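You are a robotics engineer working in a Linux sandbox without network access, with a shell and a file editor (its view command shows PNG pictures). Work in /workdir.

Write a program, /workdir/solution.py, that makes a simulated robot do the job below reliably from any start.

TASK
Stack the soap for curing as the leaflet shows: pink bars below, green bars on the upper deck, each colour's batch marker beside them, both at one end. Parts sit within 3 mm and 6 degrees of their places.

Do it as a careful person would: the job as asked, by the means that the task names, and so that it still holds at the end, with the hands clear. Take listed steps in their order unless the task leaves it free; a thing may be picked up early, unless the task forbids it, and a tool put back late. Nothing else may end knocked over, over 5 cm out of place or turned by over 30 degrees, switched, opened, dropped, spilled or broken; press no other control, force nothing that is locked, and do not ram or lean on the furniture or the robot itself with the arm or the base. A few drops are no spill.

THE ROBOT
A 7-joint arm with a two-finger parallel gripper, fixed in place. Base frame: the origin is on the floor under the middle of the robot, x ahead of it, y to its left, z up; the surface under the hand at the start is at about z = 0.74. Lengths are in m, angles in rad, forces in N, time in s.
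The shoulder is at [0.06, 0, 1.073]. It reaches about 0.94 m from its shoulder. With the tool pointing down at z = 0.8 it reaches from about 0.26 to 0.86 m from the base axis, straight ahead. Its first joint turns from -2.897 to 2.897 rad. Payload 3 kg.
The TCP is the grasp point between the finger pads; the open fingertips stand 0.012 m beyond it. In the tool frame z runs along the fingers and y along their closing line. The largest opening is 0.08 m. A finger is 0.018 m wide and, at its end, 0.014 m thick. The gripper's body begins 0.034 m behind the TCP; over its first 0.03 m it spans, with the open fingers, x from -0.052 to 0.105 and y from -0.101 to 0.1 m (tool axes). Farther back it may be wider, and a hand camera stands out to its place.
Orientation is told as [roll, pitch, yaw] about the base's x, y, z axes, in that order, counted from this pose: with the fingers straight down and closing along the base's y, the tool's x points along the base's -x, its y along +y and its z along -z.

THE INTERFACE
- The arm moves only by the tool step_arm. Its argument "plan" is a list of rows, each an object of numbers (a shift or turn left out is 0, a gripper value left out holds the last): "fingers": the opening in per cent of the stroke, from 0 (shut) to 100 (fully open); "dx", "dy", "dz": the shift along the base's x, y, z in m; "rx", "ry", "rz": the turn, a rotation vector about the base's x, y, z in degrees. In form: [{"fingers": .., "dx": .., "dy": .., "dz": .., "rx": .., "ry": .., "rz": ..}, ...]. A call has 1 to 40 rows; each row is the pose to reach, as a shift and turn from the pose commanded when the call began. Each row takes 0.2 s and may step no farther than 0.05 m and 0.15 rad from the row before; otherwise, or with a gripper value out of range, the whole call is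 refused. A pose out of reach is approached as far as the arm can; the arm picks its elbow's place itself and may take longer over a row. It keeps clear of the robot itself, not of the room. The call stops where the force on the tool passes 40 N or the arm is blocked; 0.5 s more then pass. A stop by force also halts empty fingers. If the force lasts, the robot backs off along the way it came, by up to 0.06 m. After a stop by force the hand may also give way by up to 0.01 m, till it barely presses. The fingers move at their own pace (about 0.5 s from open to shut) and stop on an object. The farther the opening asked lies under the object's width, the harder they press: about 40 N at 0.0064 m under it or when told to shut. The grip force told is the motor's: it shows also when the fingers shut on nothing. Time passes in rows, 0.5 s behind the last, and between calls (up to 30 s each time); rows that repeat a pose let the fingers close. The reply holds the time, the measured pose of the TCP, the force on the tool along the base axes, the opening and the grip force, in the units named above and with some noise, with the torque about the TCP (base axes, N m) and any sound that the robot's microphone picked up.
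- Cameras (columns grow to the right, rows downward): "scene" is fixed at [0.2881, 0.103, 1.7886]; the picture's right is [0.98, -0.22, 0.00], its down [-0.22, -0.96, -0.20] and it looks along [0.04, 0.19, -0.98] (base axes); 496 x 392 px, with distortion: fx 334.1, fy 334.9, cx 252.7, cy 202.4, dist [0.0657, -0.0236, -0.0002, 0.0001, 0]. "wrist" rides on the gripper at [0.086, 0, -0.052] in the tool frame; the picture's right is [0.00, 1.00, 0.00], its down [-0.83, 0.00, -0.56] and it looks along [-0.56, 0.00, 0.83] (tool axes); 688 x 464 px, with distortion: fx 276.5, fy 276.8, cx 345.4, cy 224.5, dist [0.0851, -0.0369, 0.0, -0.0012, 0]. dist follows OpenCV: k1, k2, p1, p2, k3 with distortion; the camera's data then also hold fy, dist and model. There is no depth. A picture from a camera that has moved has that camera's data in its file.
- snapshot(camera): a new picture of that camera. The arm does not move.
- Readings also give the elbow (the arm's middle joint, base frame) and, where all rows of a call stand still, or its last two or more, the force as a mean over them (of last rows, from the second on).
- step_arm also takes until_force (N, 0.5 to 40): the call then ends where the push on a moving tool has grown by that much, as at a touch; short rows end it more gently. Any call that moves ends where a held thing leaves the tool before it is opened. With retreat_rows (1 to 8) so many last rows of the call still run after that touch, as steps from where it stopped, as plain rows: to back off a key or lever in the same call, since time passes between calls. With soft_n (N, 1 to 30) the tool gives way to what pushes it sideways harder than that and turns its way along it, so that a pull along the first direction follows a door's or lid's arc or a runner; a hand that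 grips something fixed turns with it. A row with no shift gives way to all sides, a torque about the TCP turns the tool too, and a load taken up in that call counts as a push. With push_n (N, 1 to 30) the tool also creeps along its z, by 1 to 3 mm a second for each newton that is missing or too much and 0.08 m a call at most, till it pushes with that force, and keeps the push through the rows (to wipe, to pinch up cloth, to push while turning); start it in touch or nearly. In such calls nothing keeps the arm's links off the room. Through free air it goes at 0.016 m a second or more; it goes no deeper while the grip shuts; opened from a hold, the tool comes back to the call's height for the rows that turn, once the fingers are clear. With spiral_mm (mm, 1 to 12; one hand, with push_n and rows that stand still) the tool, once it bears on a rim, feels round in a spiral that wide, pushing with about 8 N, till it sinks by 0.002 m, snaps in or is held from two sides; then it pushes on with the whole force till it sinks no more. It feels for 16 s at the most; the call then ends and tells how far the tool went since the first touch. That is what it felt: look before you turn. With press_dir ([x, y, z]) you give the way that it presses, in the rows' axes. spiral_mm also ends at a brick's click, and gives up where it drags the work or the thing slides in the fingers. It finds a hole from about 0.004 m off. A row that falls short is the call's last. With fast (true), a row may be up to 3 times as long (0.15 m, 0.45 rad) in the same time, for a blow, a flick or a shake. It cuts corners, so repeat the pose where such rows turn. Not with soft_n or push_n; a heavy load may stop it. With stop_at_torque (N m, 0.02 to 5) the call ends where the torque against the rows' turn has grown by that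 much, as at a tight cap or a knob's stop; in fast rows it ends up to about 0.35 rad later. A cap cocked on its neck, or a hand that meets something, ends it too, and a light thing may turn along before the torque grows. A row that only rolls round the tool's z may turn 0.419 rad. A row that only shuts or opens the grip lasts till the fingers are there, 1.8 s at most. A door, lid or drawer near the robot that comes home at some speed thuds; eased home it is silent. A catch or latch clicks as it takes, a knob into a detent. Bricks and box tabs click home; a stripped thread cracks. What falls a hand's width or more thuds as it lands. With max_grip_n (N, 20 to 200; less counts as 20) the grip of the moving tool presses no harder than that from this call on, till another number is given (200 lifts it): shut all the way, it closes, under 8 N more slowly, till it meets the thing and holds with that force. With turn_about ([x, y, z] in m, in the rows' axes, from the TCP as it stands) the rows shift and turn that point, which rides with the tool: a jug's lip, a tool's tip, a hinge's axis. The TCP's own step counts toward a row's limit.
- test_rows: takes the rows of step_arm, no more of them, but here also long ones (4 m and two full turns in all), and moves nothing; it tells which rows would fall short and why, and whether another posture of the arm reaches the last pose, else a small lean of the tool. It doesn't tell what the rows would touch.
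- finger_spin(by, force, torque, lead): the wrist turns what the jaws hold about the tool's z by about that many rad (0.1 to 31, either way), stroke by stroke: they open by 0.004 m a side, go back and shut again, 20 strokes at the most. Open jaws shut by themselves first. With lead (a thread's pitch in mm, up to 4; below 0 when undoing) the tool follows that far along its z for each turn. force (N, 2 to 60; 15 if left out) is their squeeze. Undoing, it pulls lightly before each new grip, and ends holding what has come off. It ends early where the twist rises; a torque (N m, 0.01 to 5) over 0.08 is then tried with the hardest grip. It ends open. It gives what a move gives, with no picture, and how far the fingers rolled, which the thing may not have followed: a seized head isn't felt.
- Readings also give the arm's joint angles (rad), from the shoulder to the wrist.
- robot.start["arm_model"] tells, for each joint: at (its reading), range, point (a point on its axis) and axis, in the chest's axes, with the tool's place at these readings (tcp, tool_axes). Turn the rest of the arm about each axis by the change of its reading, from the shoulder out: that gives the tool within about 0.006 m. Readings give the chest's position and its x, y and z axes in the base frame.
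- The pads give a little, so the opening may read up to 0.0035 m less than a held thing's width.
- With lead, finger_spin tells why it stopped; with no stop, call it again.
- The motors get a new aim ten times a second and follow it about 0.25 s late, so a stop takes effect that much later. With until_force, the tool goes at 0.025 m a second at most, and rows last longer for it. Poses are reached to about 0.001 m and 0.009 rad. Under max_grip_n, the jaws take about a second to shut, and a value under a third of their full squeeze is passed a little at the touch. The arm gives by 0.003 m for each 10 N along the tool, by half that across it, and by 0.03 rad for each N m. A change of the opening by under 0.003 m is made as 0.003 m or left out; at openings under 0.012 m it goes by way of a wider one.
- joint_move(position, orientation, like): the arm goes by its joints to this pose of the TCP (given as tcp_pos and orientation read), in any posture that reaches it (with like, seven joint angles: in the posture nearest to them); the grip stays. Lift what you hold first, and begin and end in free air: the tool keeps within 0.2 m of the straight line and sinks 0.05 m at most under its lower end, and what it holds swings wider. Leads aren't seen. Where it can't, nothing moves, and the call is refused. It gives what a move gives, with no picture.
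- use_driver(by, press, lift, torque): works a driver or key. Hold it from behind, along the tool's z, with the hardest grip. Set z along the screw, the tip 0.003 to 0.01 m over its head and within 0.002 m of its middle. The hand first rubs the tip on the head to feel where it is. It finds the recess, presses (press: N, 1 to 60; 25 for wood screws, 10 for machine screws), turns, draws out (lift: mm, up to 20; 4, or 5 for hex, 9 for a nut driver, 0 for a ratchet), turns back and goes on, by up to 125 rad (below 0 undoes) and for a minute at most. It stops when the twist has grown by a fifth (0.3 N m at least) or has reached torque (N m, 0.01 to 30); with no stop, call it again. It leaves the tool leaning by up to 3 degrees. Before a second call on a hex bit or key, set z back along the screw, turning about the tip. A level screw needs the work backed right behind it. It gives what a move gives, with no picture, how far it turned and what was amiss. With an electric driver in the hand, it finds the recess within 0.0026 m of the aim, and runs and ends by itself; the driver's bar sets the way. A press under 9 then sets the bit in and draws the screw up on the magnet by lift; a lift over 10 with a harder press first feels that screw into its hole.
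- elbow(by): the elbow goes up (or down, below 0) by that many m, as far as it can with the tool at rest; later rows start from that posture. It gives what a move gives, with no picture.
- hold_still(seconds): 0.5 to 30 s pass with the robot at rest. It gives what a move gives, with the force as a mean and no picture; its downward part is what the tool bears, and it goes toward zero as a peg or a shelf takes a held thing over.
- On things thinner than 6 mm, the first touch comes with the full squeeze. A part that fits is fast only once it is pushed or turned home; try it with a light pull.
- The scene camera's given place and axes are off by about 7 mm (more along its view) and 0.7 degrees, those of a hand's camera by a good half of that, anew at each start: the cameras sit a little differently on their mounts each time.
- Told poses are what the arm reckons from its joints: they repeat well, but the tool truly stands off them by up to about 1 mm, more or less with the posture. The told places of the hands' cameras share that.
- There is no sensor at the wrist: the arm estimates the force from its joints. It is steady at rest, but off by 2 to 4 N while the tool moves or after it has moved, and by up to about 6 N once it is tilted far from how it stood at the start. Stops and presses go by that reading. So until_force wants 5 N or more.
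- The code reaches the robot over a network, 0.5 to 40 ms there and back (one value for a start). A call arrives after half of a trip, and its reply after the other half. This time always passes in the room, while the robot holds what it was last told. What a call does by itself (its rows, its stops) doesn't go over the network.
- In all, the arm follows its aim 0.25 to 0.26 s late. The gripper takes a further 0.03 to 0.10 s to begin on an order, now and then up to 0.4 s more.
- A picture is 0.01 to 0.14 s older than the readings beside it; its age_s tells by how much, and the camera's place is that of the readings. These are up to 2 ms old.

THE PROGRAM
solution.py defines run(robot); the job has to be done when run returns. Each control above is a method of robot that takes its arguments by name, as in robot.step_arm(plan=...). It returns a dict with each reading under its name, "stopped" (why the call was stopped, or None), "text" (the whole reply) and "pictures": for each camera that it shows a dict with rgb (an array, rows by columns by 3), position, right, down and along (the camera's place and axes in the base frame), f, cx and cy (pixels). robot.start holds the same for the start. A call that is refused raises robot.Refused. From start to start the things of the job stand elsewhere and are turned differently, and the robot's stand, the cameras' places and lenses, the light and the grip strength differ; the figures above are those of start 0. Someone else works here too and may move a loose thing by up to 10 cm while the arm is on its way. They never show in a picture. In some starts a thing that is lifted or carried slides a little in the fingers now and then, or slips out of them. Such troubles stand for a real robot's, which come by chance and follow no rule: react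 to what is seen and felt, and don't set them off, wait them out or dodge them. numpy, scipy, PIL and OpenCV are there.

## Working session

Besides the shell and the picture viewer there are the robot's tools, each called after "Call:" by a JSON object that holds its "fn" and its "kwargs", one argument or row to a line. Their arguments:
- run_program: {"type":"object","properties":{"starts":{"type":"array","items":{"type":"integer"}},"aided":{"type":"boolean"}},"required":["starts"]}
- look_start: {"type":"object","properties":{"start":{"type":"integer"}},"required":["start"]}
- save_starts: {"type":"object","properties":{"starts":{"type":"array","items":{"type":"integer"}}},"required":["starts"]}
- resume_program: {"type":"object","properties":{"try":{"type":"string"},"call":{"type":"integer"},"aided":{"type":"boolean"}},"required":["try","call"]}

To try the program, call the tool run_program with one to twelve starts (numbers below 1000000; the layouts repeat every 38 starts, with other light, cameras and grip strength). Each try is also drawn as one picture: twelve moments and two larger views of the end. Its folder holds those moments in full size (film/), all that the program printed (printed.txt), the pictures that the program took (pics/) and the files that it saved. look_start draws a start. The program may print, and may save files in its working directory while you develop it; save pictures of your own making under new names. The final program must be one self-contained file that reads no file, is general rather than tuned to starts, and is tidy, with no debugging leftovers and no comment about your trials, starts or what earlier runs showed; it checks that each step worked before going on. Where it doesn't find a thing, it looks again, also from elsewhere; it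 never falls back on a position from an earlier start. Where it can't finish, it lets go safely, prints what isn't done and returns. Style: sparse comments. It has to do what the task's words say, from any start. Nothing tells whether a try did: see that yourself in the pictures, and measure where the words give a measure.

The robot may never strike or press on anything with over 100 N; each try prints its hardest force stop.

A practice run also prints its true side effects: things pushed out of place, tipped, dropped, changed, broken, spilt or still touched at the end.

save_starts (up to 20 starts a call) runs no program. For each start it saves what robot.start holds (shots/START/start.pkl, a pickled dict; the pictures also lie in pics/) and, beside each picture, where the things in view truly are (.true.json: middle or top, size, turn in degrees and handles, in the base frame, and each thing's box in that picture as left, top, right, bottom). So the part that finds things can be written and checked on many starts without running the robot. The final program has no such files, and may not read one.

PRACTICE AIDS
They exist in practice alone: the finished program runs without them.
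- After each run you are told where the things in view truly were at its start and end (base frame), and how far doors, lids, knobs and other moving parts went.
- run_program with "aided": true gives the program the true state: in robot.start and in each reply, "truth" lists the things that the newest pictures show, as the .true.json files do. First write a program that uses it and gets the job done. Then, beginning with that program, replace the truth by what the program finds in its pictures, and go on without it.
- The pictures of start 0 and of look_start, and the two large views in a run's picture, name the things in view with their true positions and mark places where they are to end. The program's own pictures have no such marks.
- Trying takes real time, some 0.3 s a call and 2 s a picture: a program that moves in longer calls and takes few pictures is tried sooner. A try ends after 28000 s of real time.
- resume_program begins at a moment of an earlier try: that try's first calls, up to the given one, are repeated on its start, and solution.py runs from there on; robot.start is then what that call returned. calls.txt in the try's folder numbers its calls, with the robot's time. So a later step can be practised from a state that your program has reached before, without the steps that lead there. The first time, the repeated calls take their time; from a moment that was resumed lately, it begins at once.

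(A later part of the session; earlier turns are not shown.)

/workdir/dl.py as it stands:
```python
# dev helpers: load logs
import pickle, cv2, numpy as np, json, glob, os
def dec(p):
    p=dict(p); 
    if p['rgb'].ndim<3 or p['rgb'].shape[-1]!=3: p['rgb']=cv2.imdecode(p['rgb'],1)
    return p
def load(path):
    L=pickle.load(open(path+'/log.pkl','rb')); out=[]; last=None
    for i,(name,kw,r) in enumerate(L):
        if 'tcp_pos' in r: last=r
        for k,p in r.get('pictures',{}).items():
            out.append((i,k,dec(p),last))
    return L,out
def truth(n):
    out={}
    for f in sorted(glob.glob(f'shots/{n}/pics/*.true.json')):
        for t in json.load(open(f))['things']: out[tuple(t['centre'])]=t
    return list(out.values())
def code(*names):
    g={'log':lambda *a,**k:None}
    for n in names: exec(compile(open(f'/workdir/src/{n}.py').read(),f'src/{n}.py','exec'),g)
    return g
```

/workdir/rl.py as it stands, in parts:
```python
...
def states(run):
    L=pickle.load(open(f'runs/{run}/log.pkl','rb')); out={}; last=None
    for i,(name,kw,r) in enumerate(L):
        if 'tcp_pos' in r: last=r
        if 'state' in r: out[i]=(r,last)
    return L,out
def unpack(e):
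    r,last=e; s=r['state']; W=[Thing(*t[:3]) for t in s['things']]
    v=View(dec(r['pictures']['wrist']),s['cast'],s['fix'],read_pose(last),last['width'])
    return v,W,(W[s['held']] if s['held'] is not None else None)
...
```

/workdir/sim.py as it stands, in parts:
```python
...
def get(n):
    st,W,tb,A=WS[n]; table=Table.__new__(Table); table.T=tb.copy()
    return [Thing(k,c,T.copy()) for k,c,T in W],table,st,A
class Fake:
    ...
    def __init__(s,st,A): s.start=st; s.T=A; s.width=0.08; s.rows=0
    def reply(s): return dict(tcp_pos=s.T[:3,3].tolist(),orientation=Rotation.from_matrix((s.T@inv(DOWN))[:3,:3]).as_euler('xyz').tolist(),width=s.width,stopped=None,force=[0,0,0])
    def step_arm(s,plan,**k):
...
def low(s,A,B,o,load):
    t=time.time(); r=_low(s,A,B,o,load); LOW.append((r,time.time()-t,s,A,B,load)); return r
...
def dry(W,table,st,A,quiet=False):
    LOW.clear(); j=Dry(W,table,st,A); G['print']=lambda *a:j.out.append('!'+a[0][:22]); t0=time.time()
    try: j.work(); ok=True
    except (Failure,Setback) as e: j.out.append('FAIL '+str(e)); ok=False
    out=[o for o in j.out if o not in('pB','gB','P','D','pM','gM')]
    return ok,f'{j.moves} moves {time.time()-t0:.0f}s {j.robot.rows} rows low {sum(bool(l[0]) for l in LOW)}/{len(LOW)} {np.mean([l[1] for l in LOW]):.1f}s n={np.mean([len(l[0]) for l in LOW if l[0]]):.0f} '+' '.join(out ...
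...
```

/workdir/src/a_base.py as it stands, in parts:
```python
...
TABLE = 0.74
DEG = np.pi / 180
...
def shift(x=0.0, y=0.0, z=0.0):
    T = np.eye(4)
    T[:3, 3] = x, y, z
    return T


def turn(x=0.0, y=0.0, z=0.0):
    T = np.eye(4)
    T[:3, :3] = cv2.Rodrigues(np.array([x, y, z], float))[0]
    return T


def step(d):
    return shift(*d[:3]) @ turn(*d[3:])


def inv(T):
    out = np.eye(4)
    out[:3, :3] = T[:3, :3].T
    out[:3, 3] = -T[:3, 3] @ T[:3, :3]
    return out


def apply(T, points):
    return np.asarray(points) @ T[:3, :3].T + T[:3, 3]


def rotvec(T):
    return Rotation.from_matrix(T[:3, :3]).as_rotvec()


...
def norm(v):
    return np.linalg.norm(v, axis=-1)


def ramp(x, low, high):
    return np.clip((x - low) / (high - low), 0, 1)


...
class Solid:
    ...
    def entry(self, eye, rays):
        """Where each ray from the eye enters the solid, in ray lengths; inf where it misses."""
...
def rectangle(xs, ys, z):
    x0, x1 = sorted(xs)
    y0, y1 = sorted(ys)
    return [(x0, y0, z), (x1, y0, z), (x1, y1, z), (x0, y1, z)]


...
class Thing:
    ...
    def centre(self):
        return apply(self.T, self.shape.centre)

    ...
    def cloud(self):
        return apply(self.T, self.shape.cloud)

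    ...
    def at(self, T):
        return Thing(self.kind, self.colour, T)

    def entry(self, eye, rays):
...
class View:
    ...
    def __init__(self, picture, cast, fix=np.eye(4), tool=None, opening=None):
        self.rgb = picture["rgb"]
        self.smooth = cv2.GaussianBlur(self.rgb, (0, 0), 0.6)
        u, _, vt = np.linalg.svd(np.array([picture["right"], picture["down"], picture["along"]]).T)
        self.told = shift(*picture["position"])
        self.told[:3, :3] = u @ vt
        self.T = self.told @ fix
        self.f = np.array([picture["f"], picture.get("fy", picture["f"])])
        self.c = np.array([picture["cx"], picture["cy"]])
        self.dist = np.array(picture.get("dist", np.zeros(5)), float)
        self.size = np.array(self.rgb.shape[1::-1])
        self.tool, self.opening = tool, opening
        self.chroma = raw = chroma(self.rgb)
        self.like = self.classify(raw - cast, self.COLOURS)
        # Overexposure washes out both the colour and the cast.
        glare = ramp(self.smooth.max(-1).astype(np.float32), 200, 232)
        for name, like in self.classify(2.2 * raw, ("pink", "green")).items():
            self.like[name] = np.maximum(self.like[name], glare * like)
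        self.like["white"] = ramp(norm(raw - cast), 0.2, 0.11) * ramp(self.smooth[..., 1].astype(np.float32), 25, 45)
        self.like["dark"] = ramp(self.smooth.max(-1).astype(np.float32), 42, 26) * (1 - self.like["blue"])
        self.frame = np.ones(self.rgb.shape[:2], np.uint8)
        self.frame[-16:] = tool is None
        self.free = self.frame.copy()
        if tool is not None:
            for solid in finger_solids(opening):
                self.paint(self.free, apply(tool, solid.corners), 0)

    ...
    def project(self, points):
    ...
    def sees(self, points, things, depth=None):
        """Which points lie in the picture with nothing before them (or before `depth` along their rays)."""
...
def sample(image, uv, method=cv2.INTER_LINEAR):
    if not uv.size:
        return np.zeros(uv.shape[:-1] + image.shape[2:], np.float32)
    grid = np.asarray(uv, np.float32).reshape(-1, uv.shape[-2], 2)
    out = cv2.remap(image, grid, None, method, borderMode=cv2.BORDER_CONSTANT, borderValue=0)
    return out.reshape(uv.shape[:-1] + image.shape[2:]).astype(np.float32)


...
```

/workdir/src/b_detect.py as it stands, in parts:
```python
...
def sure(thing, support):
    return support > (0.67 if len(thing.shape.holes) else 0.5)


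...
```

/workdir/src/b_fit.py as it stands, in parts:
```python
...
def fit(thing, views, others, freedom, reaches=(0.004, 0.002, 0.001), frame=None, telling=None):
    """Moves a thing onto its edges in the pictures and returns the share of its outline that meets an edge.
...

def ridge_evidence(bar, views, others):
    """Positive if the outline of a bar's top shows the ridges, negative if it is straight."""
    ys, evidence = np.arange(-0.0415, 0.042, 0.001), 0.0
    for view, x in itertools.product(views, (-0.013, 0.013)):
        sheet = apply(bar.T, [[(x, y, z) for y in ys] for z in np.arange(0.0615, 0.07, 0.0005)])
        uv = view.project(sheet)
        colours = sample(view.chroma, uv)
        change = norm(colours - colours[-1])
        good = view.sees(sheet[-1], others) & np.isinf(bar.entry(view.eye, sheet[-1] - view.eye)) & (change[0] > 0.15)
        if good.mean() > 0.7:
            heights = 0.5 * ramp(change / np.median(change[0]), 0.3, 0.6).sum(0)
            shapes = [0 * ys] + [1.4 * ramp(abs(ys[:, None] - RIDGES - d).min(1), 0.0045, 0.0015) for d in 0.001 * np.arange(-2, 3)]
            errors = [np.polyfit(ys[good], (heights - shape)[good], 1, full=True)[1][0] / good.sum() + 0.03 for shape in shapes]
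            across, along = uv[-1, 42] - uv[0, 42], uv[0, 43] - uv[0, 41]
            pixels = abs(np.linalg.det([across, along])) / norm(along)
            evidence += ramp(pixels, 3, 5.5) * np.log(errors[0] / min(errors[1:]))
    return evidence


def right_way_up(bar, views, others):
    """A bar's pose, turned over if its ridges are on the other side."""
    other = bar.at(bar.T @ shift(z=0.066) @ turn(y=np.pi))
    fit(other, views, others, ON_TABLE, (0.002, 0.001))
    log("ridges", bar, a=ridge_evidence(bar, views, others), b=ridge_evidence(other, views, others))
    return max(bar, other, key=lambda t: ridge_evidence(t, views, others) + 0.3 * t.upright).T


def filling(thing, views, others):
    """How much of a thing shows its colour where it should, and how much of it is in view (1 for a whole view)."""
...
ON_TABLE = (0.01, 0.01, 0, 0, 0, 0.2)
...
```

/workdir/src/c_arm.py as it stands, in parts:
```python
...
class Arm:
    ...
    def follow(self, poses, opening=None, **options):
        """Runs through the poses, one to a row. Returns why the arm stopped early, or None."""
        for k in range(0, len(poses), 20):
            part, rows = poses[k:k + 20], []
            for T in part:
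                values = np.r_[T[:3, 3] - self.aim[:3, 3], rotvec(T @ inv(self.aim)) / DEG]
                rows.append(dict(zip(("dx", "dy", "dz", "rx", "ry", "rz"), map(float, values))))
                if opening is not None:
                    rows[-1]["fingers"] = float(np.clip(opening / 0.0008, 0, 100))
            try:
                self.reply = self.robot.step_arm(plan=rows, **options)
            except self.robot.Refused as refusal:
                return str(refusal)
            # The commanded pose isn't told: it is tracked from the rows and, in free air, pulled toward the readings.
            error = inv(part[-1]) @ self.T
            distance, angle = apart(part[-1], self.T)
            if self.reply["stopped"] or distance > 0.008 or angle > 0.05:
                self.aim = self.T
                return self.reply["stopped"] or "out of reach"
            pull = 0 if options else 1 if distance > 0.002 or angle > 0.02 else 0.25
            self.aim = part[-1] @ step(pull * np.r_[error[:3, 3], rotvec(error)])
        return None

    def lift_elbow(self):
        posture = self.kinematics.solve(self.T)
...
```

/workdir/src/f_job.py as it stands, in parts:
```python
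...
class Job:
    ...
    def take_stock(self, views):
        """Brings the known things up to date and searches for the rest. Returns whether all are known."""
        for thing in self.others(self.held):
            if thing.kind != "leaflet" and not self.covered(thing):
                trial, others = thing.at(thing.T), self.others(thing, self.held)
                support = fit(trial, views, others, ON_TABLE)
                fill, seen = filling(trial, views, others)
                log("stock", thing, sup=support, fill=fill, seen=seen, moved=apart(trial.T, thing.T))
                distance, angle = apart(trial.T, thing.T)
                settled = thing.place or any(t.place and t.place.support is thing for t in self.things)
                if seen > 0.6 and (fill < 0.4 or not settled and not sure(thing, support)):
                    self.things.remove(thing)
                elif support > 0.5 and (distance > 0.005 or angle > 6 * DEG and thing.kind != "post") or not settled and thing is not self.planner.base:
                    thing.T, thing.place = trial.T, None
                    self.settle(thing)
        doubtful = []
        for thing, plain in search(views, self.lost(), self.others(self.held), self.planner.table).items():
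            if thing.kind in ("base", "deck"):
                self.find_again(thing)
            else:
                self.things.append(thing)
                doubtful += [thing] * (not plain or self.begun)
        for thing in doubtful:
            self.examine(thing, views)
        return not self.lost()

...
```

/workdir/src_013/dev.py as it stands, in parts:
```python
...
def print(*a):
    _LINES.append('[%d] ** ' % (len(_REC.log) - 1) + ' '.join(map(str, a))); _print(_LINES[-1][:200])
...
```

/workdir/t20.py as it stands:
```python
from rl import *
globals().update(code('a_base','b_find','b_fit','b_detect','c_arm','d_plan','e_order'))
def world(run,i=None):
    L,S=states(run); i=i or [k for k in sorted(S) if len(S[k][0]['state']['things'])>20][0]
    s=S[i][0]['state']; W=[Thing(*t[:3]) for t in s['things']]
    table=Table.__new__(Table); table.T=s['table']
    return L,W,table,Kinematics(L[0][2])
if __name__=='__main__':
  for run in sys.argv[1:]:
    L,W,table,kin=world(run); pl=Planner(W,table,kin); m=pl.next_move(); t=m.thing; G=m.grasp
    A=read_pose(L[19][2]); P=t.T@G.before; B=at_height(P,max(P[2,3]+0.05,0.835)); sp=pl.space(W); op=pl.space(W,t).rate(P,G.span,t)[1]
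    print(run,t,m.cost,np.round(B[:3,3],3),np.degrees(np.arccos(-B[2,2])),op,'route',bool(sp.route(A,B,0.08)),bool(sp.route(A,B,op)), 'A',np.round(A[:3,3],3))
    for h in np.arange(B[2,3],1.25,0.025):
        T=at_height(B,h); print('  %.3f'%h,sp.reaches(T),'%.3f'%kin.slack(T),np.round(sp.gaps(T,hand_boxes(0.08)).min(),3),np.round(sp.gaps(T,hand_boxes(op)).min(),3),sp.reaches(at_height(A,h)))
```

```bash
cd /workdir; cat > t38.py <<'E'
from sim import *
n=int(sys.argv[1]); dry(*get(n)); ims=[]
for r,t,sp,A,B,load in LOW[1::2][:12]:
    im=np.full((330,420,3),255,np.uint8); Ti=inv(sp.table.T)
    px=lambda P:np.round(apply(Ti,P)[...,:2]*(500,-500)+(210,165)).astype(int)
    cv2.rectangle(im,(13,10),(407,320),(200,150,100),1)
    for th in sp.things:
        for u,v in px(th.cloud[::3]): im[np.clip(v,0,329),np.clip(u,0,419)]={'pink':(180,120,255),'green':(90,200,90),'white':(200,200,200)}.get(th.colour,(90,150,200))
    for T in r or []:
        L=T@load[1]; h=apply(L,load[0].cloud)[:,2].min()-TABLE; c=tuple(int(x) for x in cv2.applyColorMap(np.uint8([[min(255,h/0.25*255)]]),cv2.COLORMAP_JET)[0,0])
        a,b=px(apply(L,[(0,load[0].low[1],0),(0,load[0].high[1],0)])); cv2.line(im,tuple(map(int,a)),tuple(map(int,b)),c,1)
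    hs=[apply(T@load[1],load[0].cloud)[:,2].min()-TABLE for T in r or []]
    cv2.polylines(im,[np.int32([(130+4*k,130-h*500) for k,h in enumerate(hs)])],False,(0,0,0))
    cv2.putText(im,'%d rows, max %.0f'%(len(hs),1000*max(hs or [0])),(130,22),0,0.45,(0,0,0)); ims.append(im)
while len(ims)%3: ims.append(ims[0]*0)
cv2.imwrite('v/a.png',np.vstack([np.hstack(ims[k:k+3]) for k in range(0,len(ims),3)]))
E
python t38.py 2 && echo ok
```

```text
ok
```

View /workdir/v/a.png

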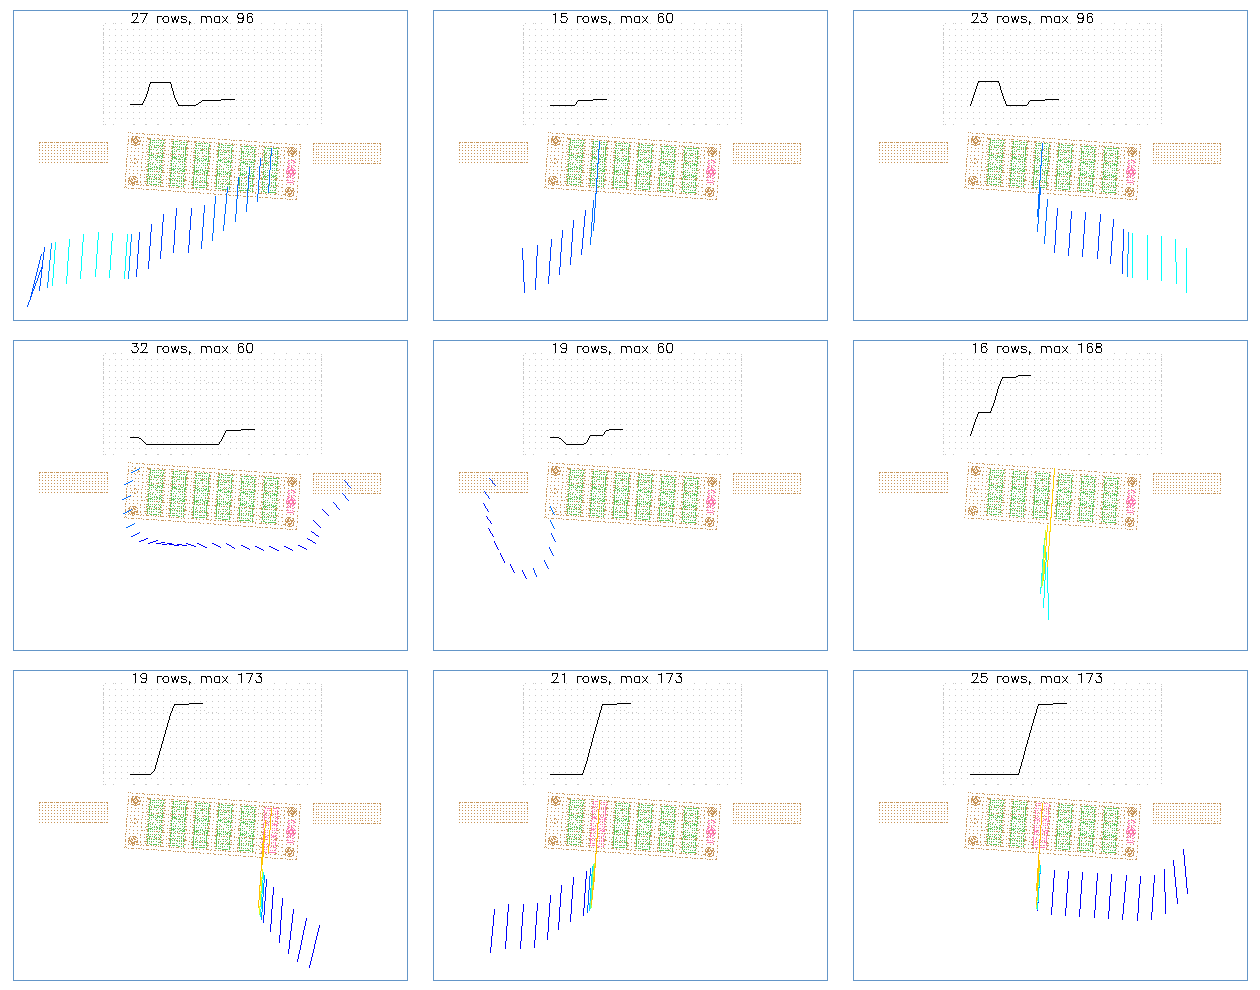

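```bash
cd /workdir; python - <<'E'
p='/workdir/src/c_arm.py'; s=open(p).read()
s=s.replace('''            pull = 0 if''','''            pull = 0 if''')
s=s.replace('''else 0.25
            self.aim = part[-1] @ step(pull * np.r_[error[:3, 3], rotvec(error)])
''','''else 0.25
            self.aim = part[-1] @ step(pull * np.r_[error[:3, 3], rotvec(error)])
            if "leant on" in self.reply["text"]:
                return "the arm leant on something"
''')
open(p,'w').write(s)
p='/workdir/sim.py'; s=open(p).read()
s=s.replace("stopped=None,","stopped=None,text='',")
open(p,'w').write(s)
E
cat > t39.py <<'E'
from rl import *
R=[]
for run in sys.argv[1:]:
    L,S=states(run)
    for i in sorted(S)[9::1 if '57' in run else 3]:
        v,W,h=unpack(S[i])
        for t in W:
            if t.kind=='bar' and t is not h and norm(t.centre-v.eye)<0.33:
                others=[o for o in W if o is not t]
                if filling(t,[v],others)[1]>0.7 and fit(t,[v],others,ON_TABLE)>0.5:
                    o=t.at(t.T@shift(z=0.066)@turn(y=np.pi)); fit(o,[v],others,ON_TABLE,(0.002,0.001))
                    a,b=ridge_evidence(t,[v],others),ridge_evidence(o,[v],others)
                    special=not t.upright or '57' in run and i>253 and norm(t.centre[:2]-(0.153,0.483))<0.02
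                    if special: print(run,i,np.round(t.centre,3),np.round(t.T[2,:3],1),'%.2f %.2f'%(a,b))
                    elif a or b: R.append((a,b))
R=np.array(R); print(len(R),np.round(np.percentile(R[:,0],[0,2,5,10,25,50,75,100]),2),(R[:,1]!=0).sum(),np.round(np.percentile(R[R[:,1]!=0,1],[0,50,100]),2) if (R[:,1]!=0).any() else '')
E
python t39.py 013_start57 013_start53 013_start42 013_start50 &
cat > t40.py <<'E'
from t20 import *
import dl
G=dl.code('a_base','b_find','b_fit','b_detect','c_arm'); 
G['log']=lambda tag,t,**k:print(tag,t,{a:np.round(b,2).tolist() for a,b in k.items()})
L,S=states('013_start46'); L,W,table,kin=world('013_start46'); fix=S[22][0]['state']['fix']; views=[]
for i in sorted(S):
    if i<=20: S[i][0]['state']['fix']=fix; views.append(unpack(S[i])[0])
t=time.time(); f=G['search'](views,[('marker','pink')],[t for t in W if t.sort!=('marker','pink')],table); print([(np.round(t.T[:3,3],4),p) for t,p in f.items()],time.time()-t)
E
python t40.py; python t23.py 1 150; wait
```

```text
offer pink marker {'at': [205.49, 791.83, 765.5], 'z': [0.0, 0.0, 1.0], 'score': 0.800000011920929, 'sup': 0.81, 'fill': 0.8399999737739563, 'seen': 3.44}
offer pink marker {'at': [131.95, 498.48, 765.5], 'z': [0.0, 0.0, 1.0], 'score': 0.7200000286102295, 'sup': 0.42, 'fill': 0.9800000190734863, 'seen': 3.01}
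offer pink marker {'at': [106.77, 520.82, 765.5], 'z': [0.0, 0.0, 1.0], 'score': 0.7200000286102295, 'sup': 0.23, 'fill': 0.5699999928474426, 'seen': 1.09}
[(array([0.2055, 0.7918, 0.74  ]), False)] 4.004741907119751
11578
4 of 150
6 0.258 0.184 97 0.887 0.068
6 -0.27 0.138 61 0.878 0.038
15 0.297 0.2 37 0.857 0.034
11 0.26 0.193 168 0.884 0.033
013_start57 249 [0.648 0.276 0.763] [ 1.   0.2 -0.1] -0.23 -1.70
013_start57 256 [0.153 0.484 0.773] [0. 0. 1.] -0.02 0.00
013_start57 258 [0.154 0.482 0.773] [0. 0. 1.] -0.24 0.00
013_start57 265 [0.647 0.275 0.763] [ 1.   0.2 -0.1] 0.40 -3.54
013_start57 292 [0.452 0.171 0.753] [-1.  0.  0.] 1.02 -2.06
013_start57 305 [0.549 0.062 0.784] [0. 1. 0.] 0.00 0.00
013_start57 311 [0.646 0.275 0.763] [ 1.   0.2 -0.1] -0.08 -2.19
013_start57 314 [0.153 0.483 0.773] [ 0. -0. -1.] 0.00 -0.03
013_start57 316 [0.153 0.482 0.773] [ 0. -0. -1.] 0.00 -0.25
013_start57 323 [0.647 0.275 0.763] [ 1.   0.2 -0.1] 0.40 -3.30
013_start57 325 [0.646 0.275 0.763] [ 1.   0.2 -0.1] 0.55 0.00
013_start57 341 [0.605 0.06  0.784] [0. 1. 0.] 0.00 0.00
013_start57 343 [0.606 0.061 0.784] [0. 1. 0.] 0.00 0.00
013_start57 349 [0.645 0.271 0.763] [ 1.   0.2 -0.1] -0.08 -1.97
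013_start57 353 [0.153 0.482 0.773] [ 0. -0. -1.] 0.00 -0.03
013_start57 355 [0.154 0.483 0.773] [ 0. -0. -1.] 0.00 -0.03
013_start57 362 [0.647 0.275 0.763] [ 1.   0.2 -0.1] 0.44 -3.79
013_start57 364 [0.646 0.275 0.763] [ 1.   0.2 -0.1] 0.62 -2.61
013_start57 376 [0.153 0.483 0.773] [ 0. -0. -1.] 0.00 0.00
013_start57 395 [0.154 0.482 0.773] [ 0. -0. -1.] 0.00 0.00
013_start57 404 [0.647 0.275 0.763] [ 1.   0.2 -0.1] 0.33 -1.00
013_start57 406 [0.646 0.275 0.763] [ 1.   0.2 -0.1] 1.00 -2.88
013_start53 263 [0.573 0.138 0.753] [-1.  0.  0.] -2.49 0.00
161 [-0.29 -0.14 -0.06 -0.04  0.    0.15  0.54  1.74] 59 [-1.61 -0.39  0.04]
```

```bash
cd /workdir; cat > t41.py <<'E'
from rl import *
ys=np.arange(-0.0415,0.042,0.001); ims=[]
L,S=states('013_start57'); print(L[279][2]['tcp_pos'],L[211][2]['tcp_pos'],L[251][2]['tcp_pos'])
for run in sys.argv[1:]:
    L,S=states(run); n=0
    for i in sorted(S)[10::3]:
        v,W,h=unpack(S[i])
        for t in W:
            if t.kind=='bar' and t is not h and t.upright and 0.15<norm(t.centre-v.eye)<0.3 and n<15:
                others=[o for o in W if o is not t]
                if filling(t,[v],others)[1]>0.7 and fit(t,[v],others,ON_TABLE)>0.5:
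                    x=-0.013*np.sign(apply(inv(t.T),v.eye)[0])
                    sheet=apply(t.T,[[(x,y,z) for y in ys] for z in np.arange(0.0615,0.07,0.0005)]); uv=v.project(sheet)
                    across, along = uv[-1, 42] - uv[0, 42], uv[0, 43] - uv[0, 41]; px=abs(np.linalg.det([across, along])) / norm(along)
                    e=ridge_evidence(t,[v],others)
                    if px>5 and e:
                        sheet=apply(t.T,[[(x,y,z) for y in np.arange(-0.05,0.05,0.00025)] for z in np.arange(0.074,0.056,-0.00025)])
                        im=sample(v.rgb,v.project(sheet),cv2.INTER_CUBIC).astype(np.uint8)[...,::-1].copy(); cv2.putText(im,'%.1f px%.0f'%(e,px),(2,12),0,0.45,(0,255,255)); im[[16,50],::6]=255; ims.append(im); n+=1
while len(ims)%3: ims.append(ims[0]*0)
cv2.imwrite('v/a.png',np.vstack([np.hstack(ims[k:k+3]) for k in range(0,len(ims),3)]))
E
python t41.py 013_start53 013_start42 013_start50 && echo ok
```

```text
[0.2672, 0.5262, 0.7969] [0.635, 0.1862, 0.797] [0.5218, 0.1229, 0.7966]
ok
```

View /workdir/v/a.png

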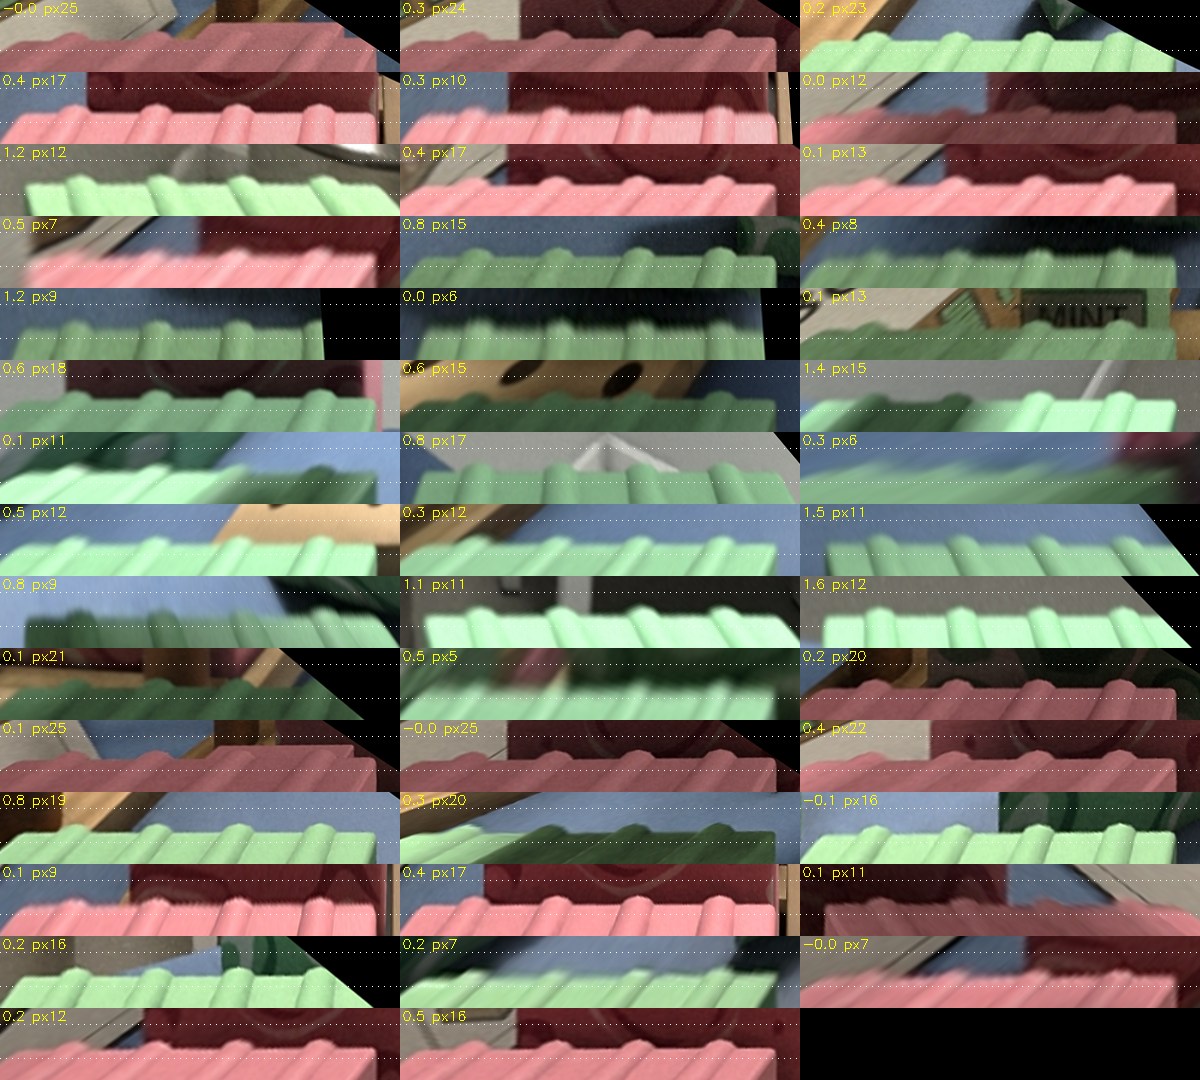

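```bash
cd /workdir; python - <<'E'
from rl import *
L,S=states('013_start57'); ims=[]
for i in (277,282,290,16):
    r=[r for n,k,r in L[i:i+2] if 'wrist' in r.get('pictures',{})][0]
    ims.append(dec(r['pictures']['wrist'])['rgb'][::-1,::-1,::-1])
cv2.imwrite('v/a.png',np.vstack([np.hstack(ims[:2]),np.hstack(ims[2:])]))
E
echo ok
```

```text
ok
```

View /workdir/v/a.png

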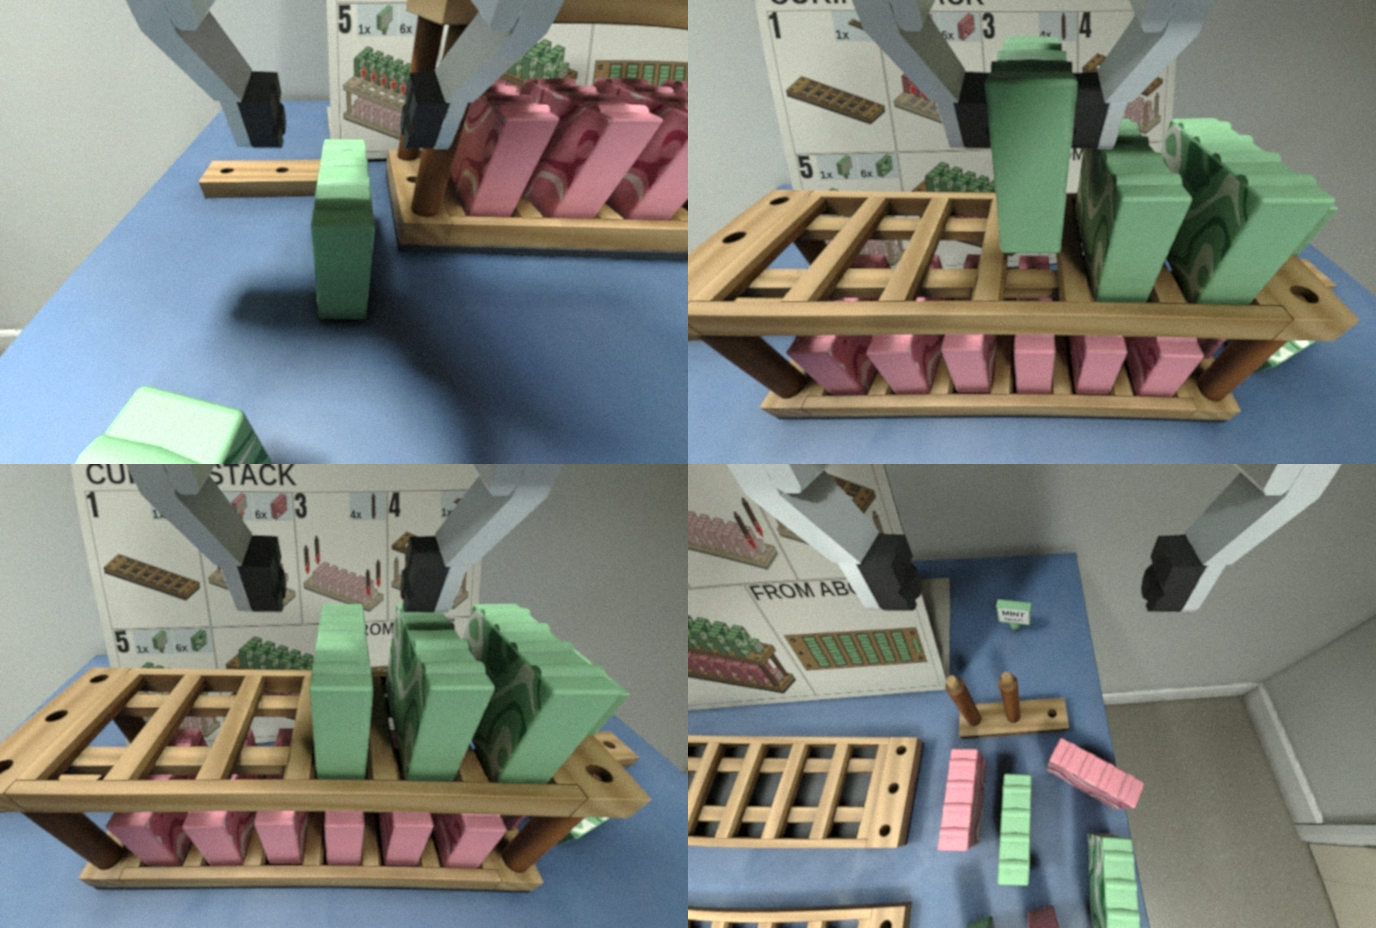

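```bash
cd /workdir; python - <<'E'
p='/workdir/src/b_fit.py'; s=open(p).read()
old=s[s.index('def ridge_evidence'):s.index('def right_way_up')]
new='''def ridge_evidence(bar, views, others):
    """Positive if the outline of a bar's top shows the ridges, negative if it is straight."""
    ys, zs, evidence = np.arange(-0.0415, 0.042, 0.001), np.arange(0.061, 0.0701, 0.00025), 0.0
    for view, x in itertools.product(views, (-0.013, 0.013)):
        sheet = apply(bar.T, [[(x, y, z) for y in ys] for z in zs])
        uv = view.project(sheet)
        if (view.sees(sheet[-1], others) & np.isinf(bar.entry(view.eye, sheet[-1] - view.eye))).mean() > 0.9:
            colours = sample(view.smooth, uv, cv2.INTER_CUBIC)
            heights = zs[2:-2][norm(colours[4:] - colours[:-4]).argmax(0)].reshape(4, 21)
            crests, feet = np.median(heights[:, 8:13], 1), [np.median(part, 1) for part in (heights[:, :5], heights[:, -5:])]
            bumps = ramp(crests - np.max(feet, 0), 0.0003, 0.0009) - ramp(abs(crests - feet).max(0), 0.0007, 0.0003)
            across, along = uv[-1, 42] - uv[0, 42], uv[0, 43] - uv[0, 41]
            evidence += ramp(abs(np.linalg.det([across, along])) / norm(along), 3.5, 6) * bumps.mean()
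    return evidence


'''
s=s.replace(old,new); open(p,'w').write(s)
p='/workdir/src/a_base.py'; s=open(p).read()
s=s.replace("self.chroma = raw = chroma","raw = chroma"); open(p,'w').write(s)
p='/workdir/src/f_job.py'; s=open(p).read()
s=s.replace('''                if seen > 0.6 and (fill < 0.4 or not settled and not sure(thing, support)):''','''                unmoved = settled or support > 0.35 and fill > 0.7 and distance < 0.002 and angle < 2 * DEG
                if seen > 0.6 and (fill < 0.4 or not unmoved and not sure(thing, support)):''')
open(p,'w').write(s)
E
sed -i "s/or '57' in run and i>253 and norm(t.centre\[:2\]-(0.153,0.483))<0.02//" t39.py
python t39.py 013_start57 013_start53 013_start42 013_start50 | grep -v " 0.00 0.00" & python sim.py 1 3 4 5 6 7; wait
```

```text
1 19 moves 14s 1009 rows low 19/19 0.2s n=24 pB4 pB5 gM4/25,25 gB4
013_start57 249 [0.648 0.276 0.763] [ 1.   0.2 -0.1] 0.38 0.00
013_start57 265 [0.647 0.275 0.763] [ 1.   0.2 -0.1] 0.75 0.00
013_start57 292 [0.452 0.171 0.753] [-1.  0.  0.] 0.75 -0.25
013_start57 311 [0.646 0.275 0.763] [ 1.   0.2 -0.1] 0.50 -0.79
013_start57 316 [0.153 0.482 0.773] [ 0. -0. -1.] 0.00 0.40
013_start57 323 [0.647 0.275 0.763] [ 1.   0.2 -0.1] 0.13 0.00
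013_start57 325 [0.646 0.275 0.763] [ 1.   0.2 -0.1] 0.75 0.00
013_start57 349 [0.645 0.271 0.763] [ 1.   0.2 -0.1] 1.00 -0.08
013_start57 355 [0.154 0.483 0.773] [ 0. -0. -1.] 0.00 0.13
013_start57 362 [0.647 0.275 0.763] [ 1.   0.2 -0.1] 0.63 0.00
013_start57 364 [0.646 0.275 0.763] [ 1.   0.2 -0.1] 0.75 -0.87
013_start57 404 [0.647 0.275 0.763] [ 1.   0.2 -0.1] 0.50 -0.25
013_start57 406 [0.646 0.275 0.763] [ 1.   0.2 -0.1] 0.75 -0.50
013_start53 263 [0.573 0.138 0.753] [-1.  0.  0.] -0.50 0.00
161 [-0.25 -0.01  0.    0.    0.22  0.75  1.    1.  ] 47 [-0.62  0.25  0.75]
3 21 moves 19s 1081 rows low 21/21 0.1s n=24 pB5 pB5 P>deck pM4/25,25 gB/15,15>table gM4/30,30 gB4
4 19 moves 14s 955 rows low 19/19 0.1s n=23 pB4 pB5 gB5/15,15
5 19 moves 12s 967 rows low 19/19 0.1s n=23 pM4/20,20 pB4 pB6 gB5/15,15
6 21 moves 14s 1044 rows low 21/21 0.1s n=23 pB4 P>deck pM14/30,10>deck gB4
7 19 moves 12s 947 rows low 19/19 0.1s n=23 pM/20,20 pB4 pB4 gB5 gB5/15,15
```

```bash
cd /workdir; cat > t41.py <<'E'
from rl import *
ims=[]
for run in sys.argv[1:]:
    L,S=states(run); n=0
    for i in sorted(S)[9::3]:
        v,W,h=unpack(S[i])
        for t in W:
            if t.kind=='bar' and t is not h and t.upright and norm(t.centre-v.eye)<0.33 and n<10:
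                others=[o for o in W if o is not t]
                if filling(t,[v],others)[1]>0.7 and fit(t,[v],others,ON_TABLE)>0.5:
                    o=t.at(t.T@shift(z=0.066)@turn(y=np.pi)); fit(o,[v],others,ON_TABLE,(0.002,0.001))
                    x=0.013*np.sign(apply(inv(o.T),v.eye)[0]); e=ridge_evidence(o,[v],others)
                    if e:
                        sheet=apply(o.T,[[(x,y,z) for y in np.arange(-0.05,0.05,0.00025)] for z in np.arange(0.074,0.056,-0.00025)])
                        im=sample(v.rgb,v.project(sheet),cv2.INTER_CUBIC).astype(np.uint8)[...,::-1].copy(); cv2.putText(im,'%.1f'%(e),(2,12),0,0.45,(0,255,255)); im[[16,52],::6]=255; ims.append(im); n+=1
while len(ims)%3: ims.append(ims[0]*0)
cv2.imwrite('v/a.png',np.vstack([np.hstack(ims[k:k+3]) for k in range(0,len(ims),3)]))
E
python t41.py 013_start53 013_start42 013_start50 && echo ok
```

```text
ok
```

View /workdir/v/a.png

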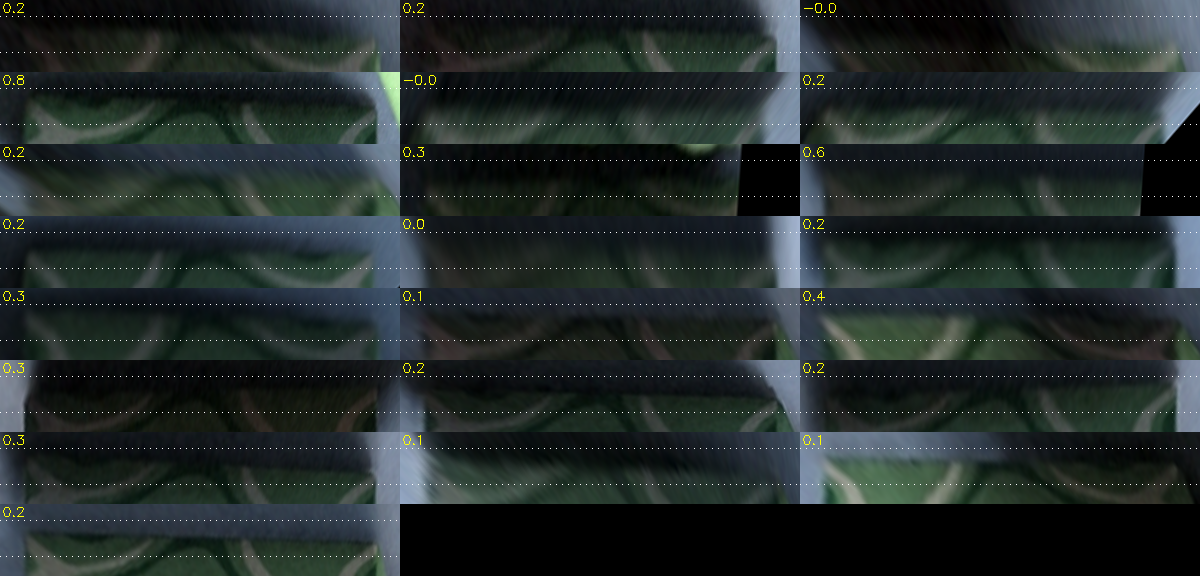

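```bash
cd /workdir; python - <<'E'
p='/workdir/src/b_fit.py'; s=open(p).read()
old=s[s.index('        if (view.sees(sheet[-1]'):s.index('            across, along = uv')]
new='''        free = view.sees(sheet[-1], others) & np.isinf(bar.entry(view.eye, sheet[-1] - view.eye)) & (sheet[-1, :, 2] > TABLE + 0.005)
        if free.mean() > 0.8:
            colours = sample(view.smooth, uv, cv2.INTER_CUBIC)
            heights = zs[2:-2][norm(colours[4:] - colours[:-4]).argmax(0)].reshape(4, 21)
            left, crest, right = (np.median(heights[:, k:k + 5], 1) for k in (0, 8, 16))
            rise = crest - (left + right) / 2
            bumps = (abs(left - right) < 0.0008) * (abs(rise - 0.0012) < 0.0018) * (2 * ramp(rise, 0.0002, 0.0009) - 1)
'''
s=s.replace(old,new); open(p,'w').write(s)
E
python t39.py 013_start57 013_start53 013_start42 013_start50 | grep -v " 0.00 0.00" & python sim.py 8 9 10 12 13 14 15 17 18 19; wait
```

```text
8 19 moves 13s 931 rows low 19/19 0.1s n=22 pB/15,15 pB5 pB5 gB5/15,15
013_start57 249 [0.648 0.276 0.763] [ 1.   0.2 -0.1] 0.04 0.00
013_start57 265 [0.647 0.275 0.763] [ 1.   0.2 -0.1] 0.75 -0.87
013_start57 292 [0.452 0.171 0.753] [-1.  0.  0.] 0.75 -0.21
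013_start57 311 [0.646 0.275 0.763] [ 1.   0.2 -0.1] 0.25 -1.00
013_start57 316 [0.153 0.482 0.773] [ 0. -0. -1.] 0.00 0.40
013_start57 323 [0.647 0.275 0.763] [ 1.   0.2 -0.1] 0.00 -0.70
013_start57 325 [0.646 0.275 0.763] [ 1.   0.2 -0.1] 0.75 0.00
013_start57 349 [0.645 0.271 0.763] [ 1.   0.2 -0.1] 0.75 -0.41
013_start57 355 [0.154 0.483 0.773] [ 0. -0. -1.] 0.00 0.02
013_start57 362 [0.647 0.275 0.763] [ 1.   0.2 -0.1] 0.50 -0.79
013_start57 364 [0.646 0.275 0.763] [ 1.   0.2 -0.1] 0.75 -1.00
013_start57 404 [0.647 0.275 0.763] [ 1.   0.2 -0.1] 0.00 -0.25
013_start57 406 [0.646 0.275 0.763] [ 1.   0.2 -0.1] 0.75 -0.96
141 [-0.29 -0.05  0.02  0.11  0.5   0.75  1.    1.  ] 0 
9 23 moves 14s 1163 rows low 22/23 0.1s n=23 pB4 pB5 P>deck P/15,15>deck gM7/30,30>holder gB>table gB5/15,15
10 19 moves 11s 943 rows low 19/19 0.1s n=22 pM11/34,20 pB4 gM/25,25 gB5/15,15
12 21 moves 12s 1092 rows low 21/21 0.1s n=24 pB4 pB5 gB>table gB4>table gB5/15,15
13 19 moves 16s 974 rows low 19/19 0.1s n=22 pB4 pB5 gM4/29,25 gB4 gB5/15,15
14 20 moves 13s 985 rows low 20/20 0.1s n=23 pB4 pB5 gB>table gB5/15,15
15 20 moves 13s 1059 rows low 20/20 0.2s n=25 pB5 pB5 gB4>table gB5/15,15
17 20 moves 11s 1077 rows low 20/20 0.1s n=25 pB5 pB6 gB>table gB4 gB6/15,15
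18 20 moves 15s 1050 rows low 19/20 0.1s n=24 gB6/15,15>table gB4
19 19 moves 13s 917 rows low 19/19 0.1s n=21 pB4 pB5 gM4 gB5/15,15
```

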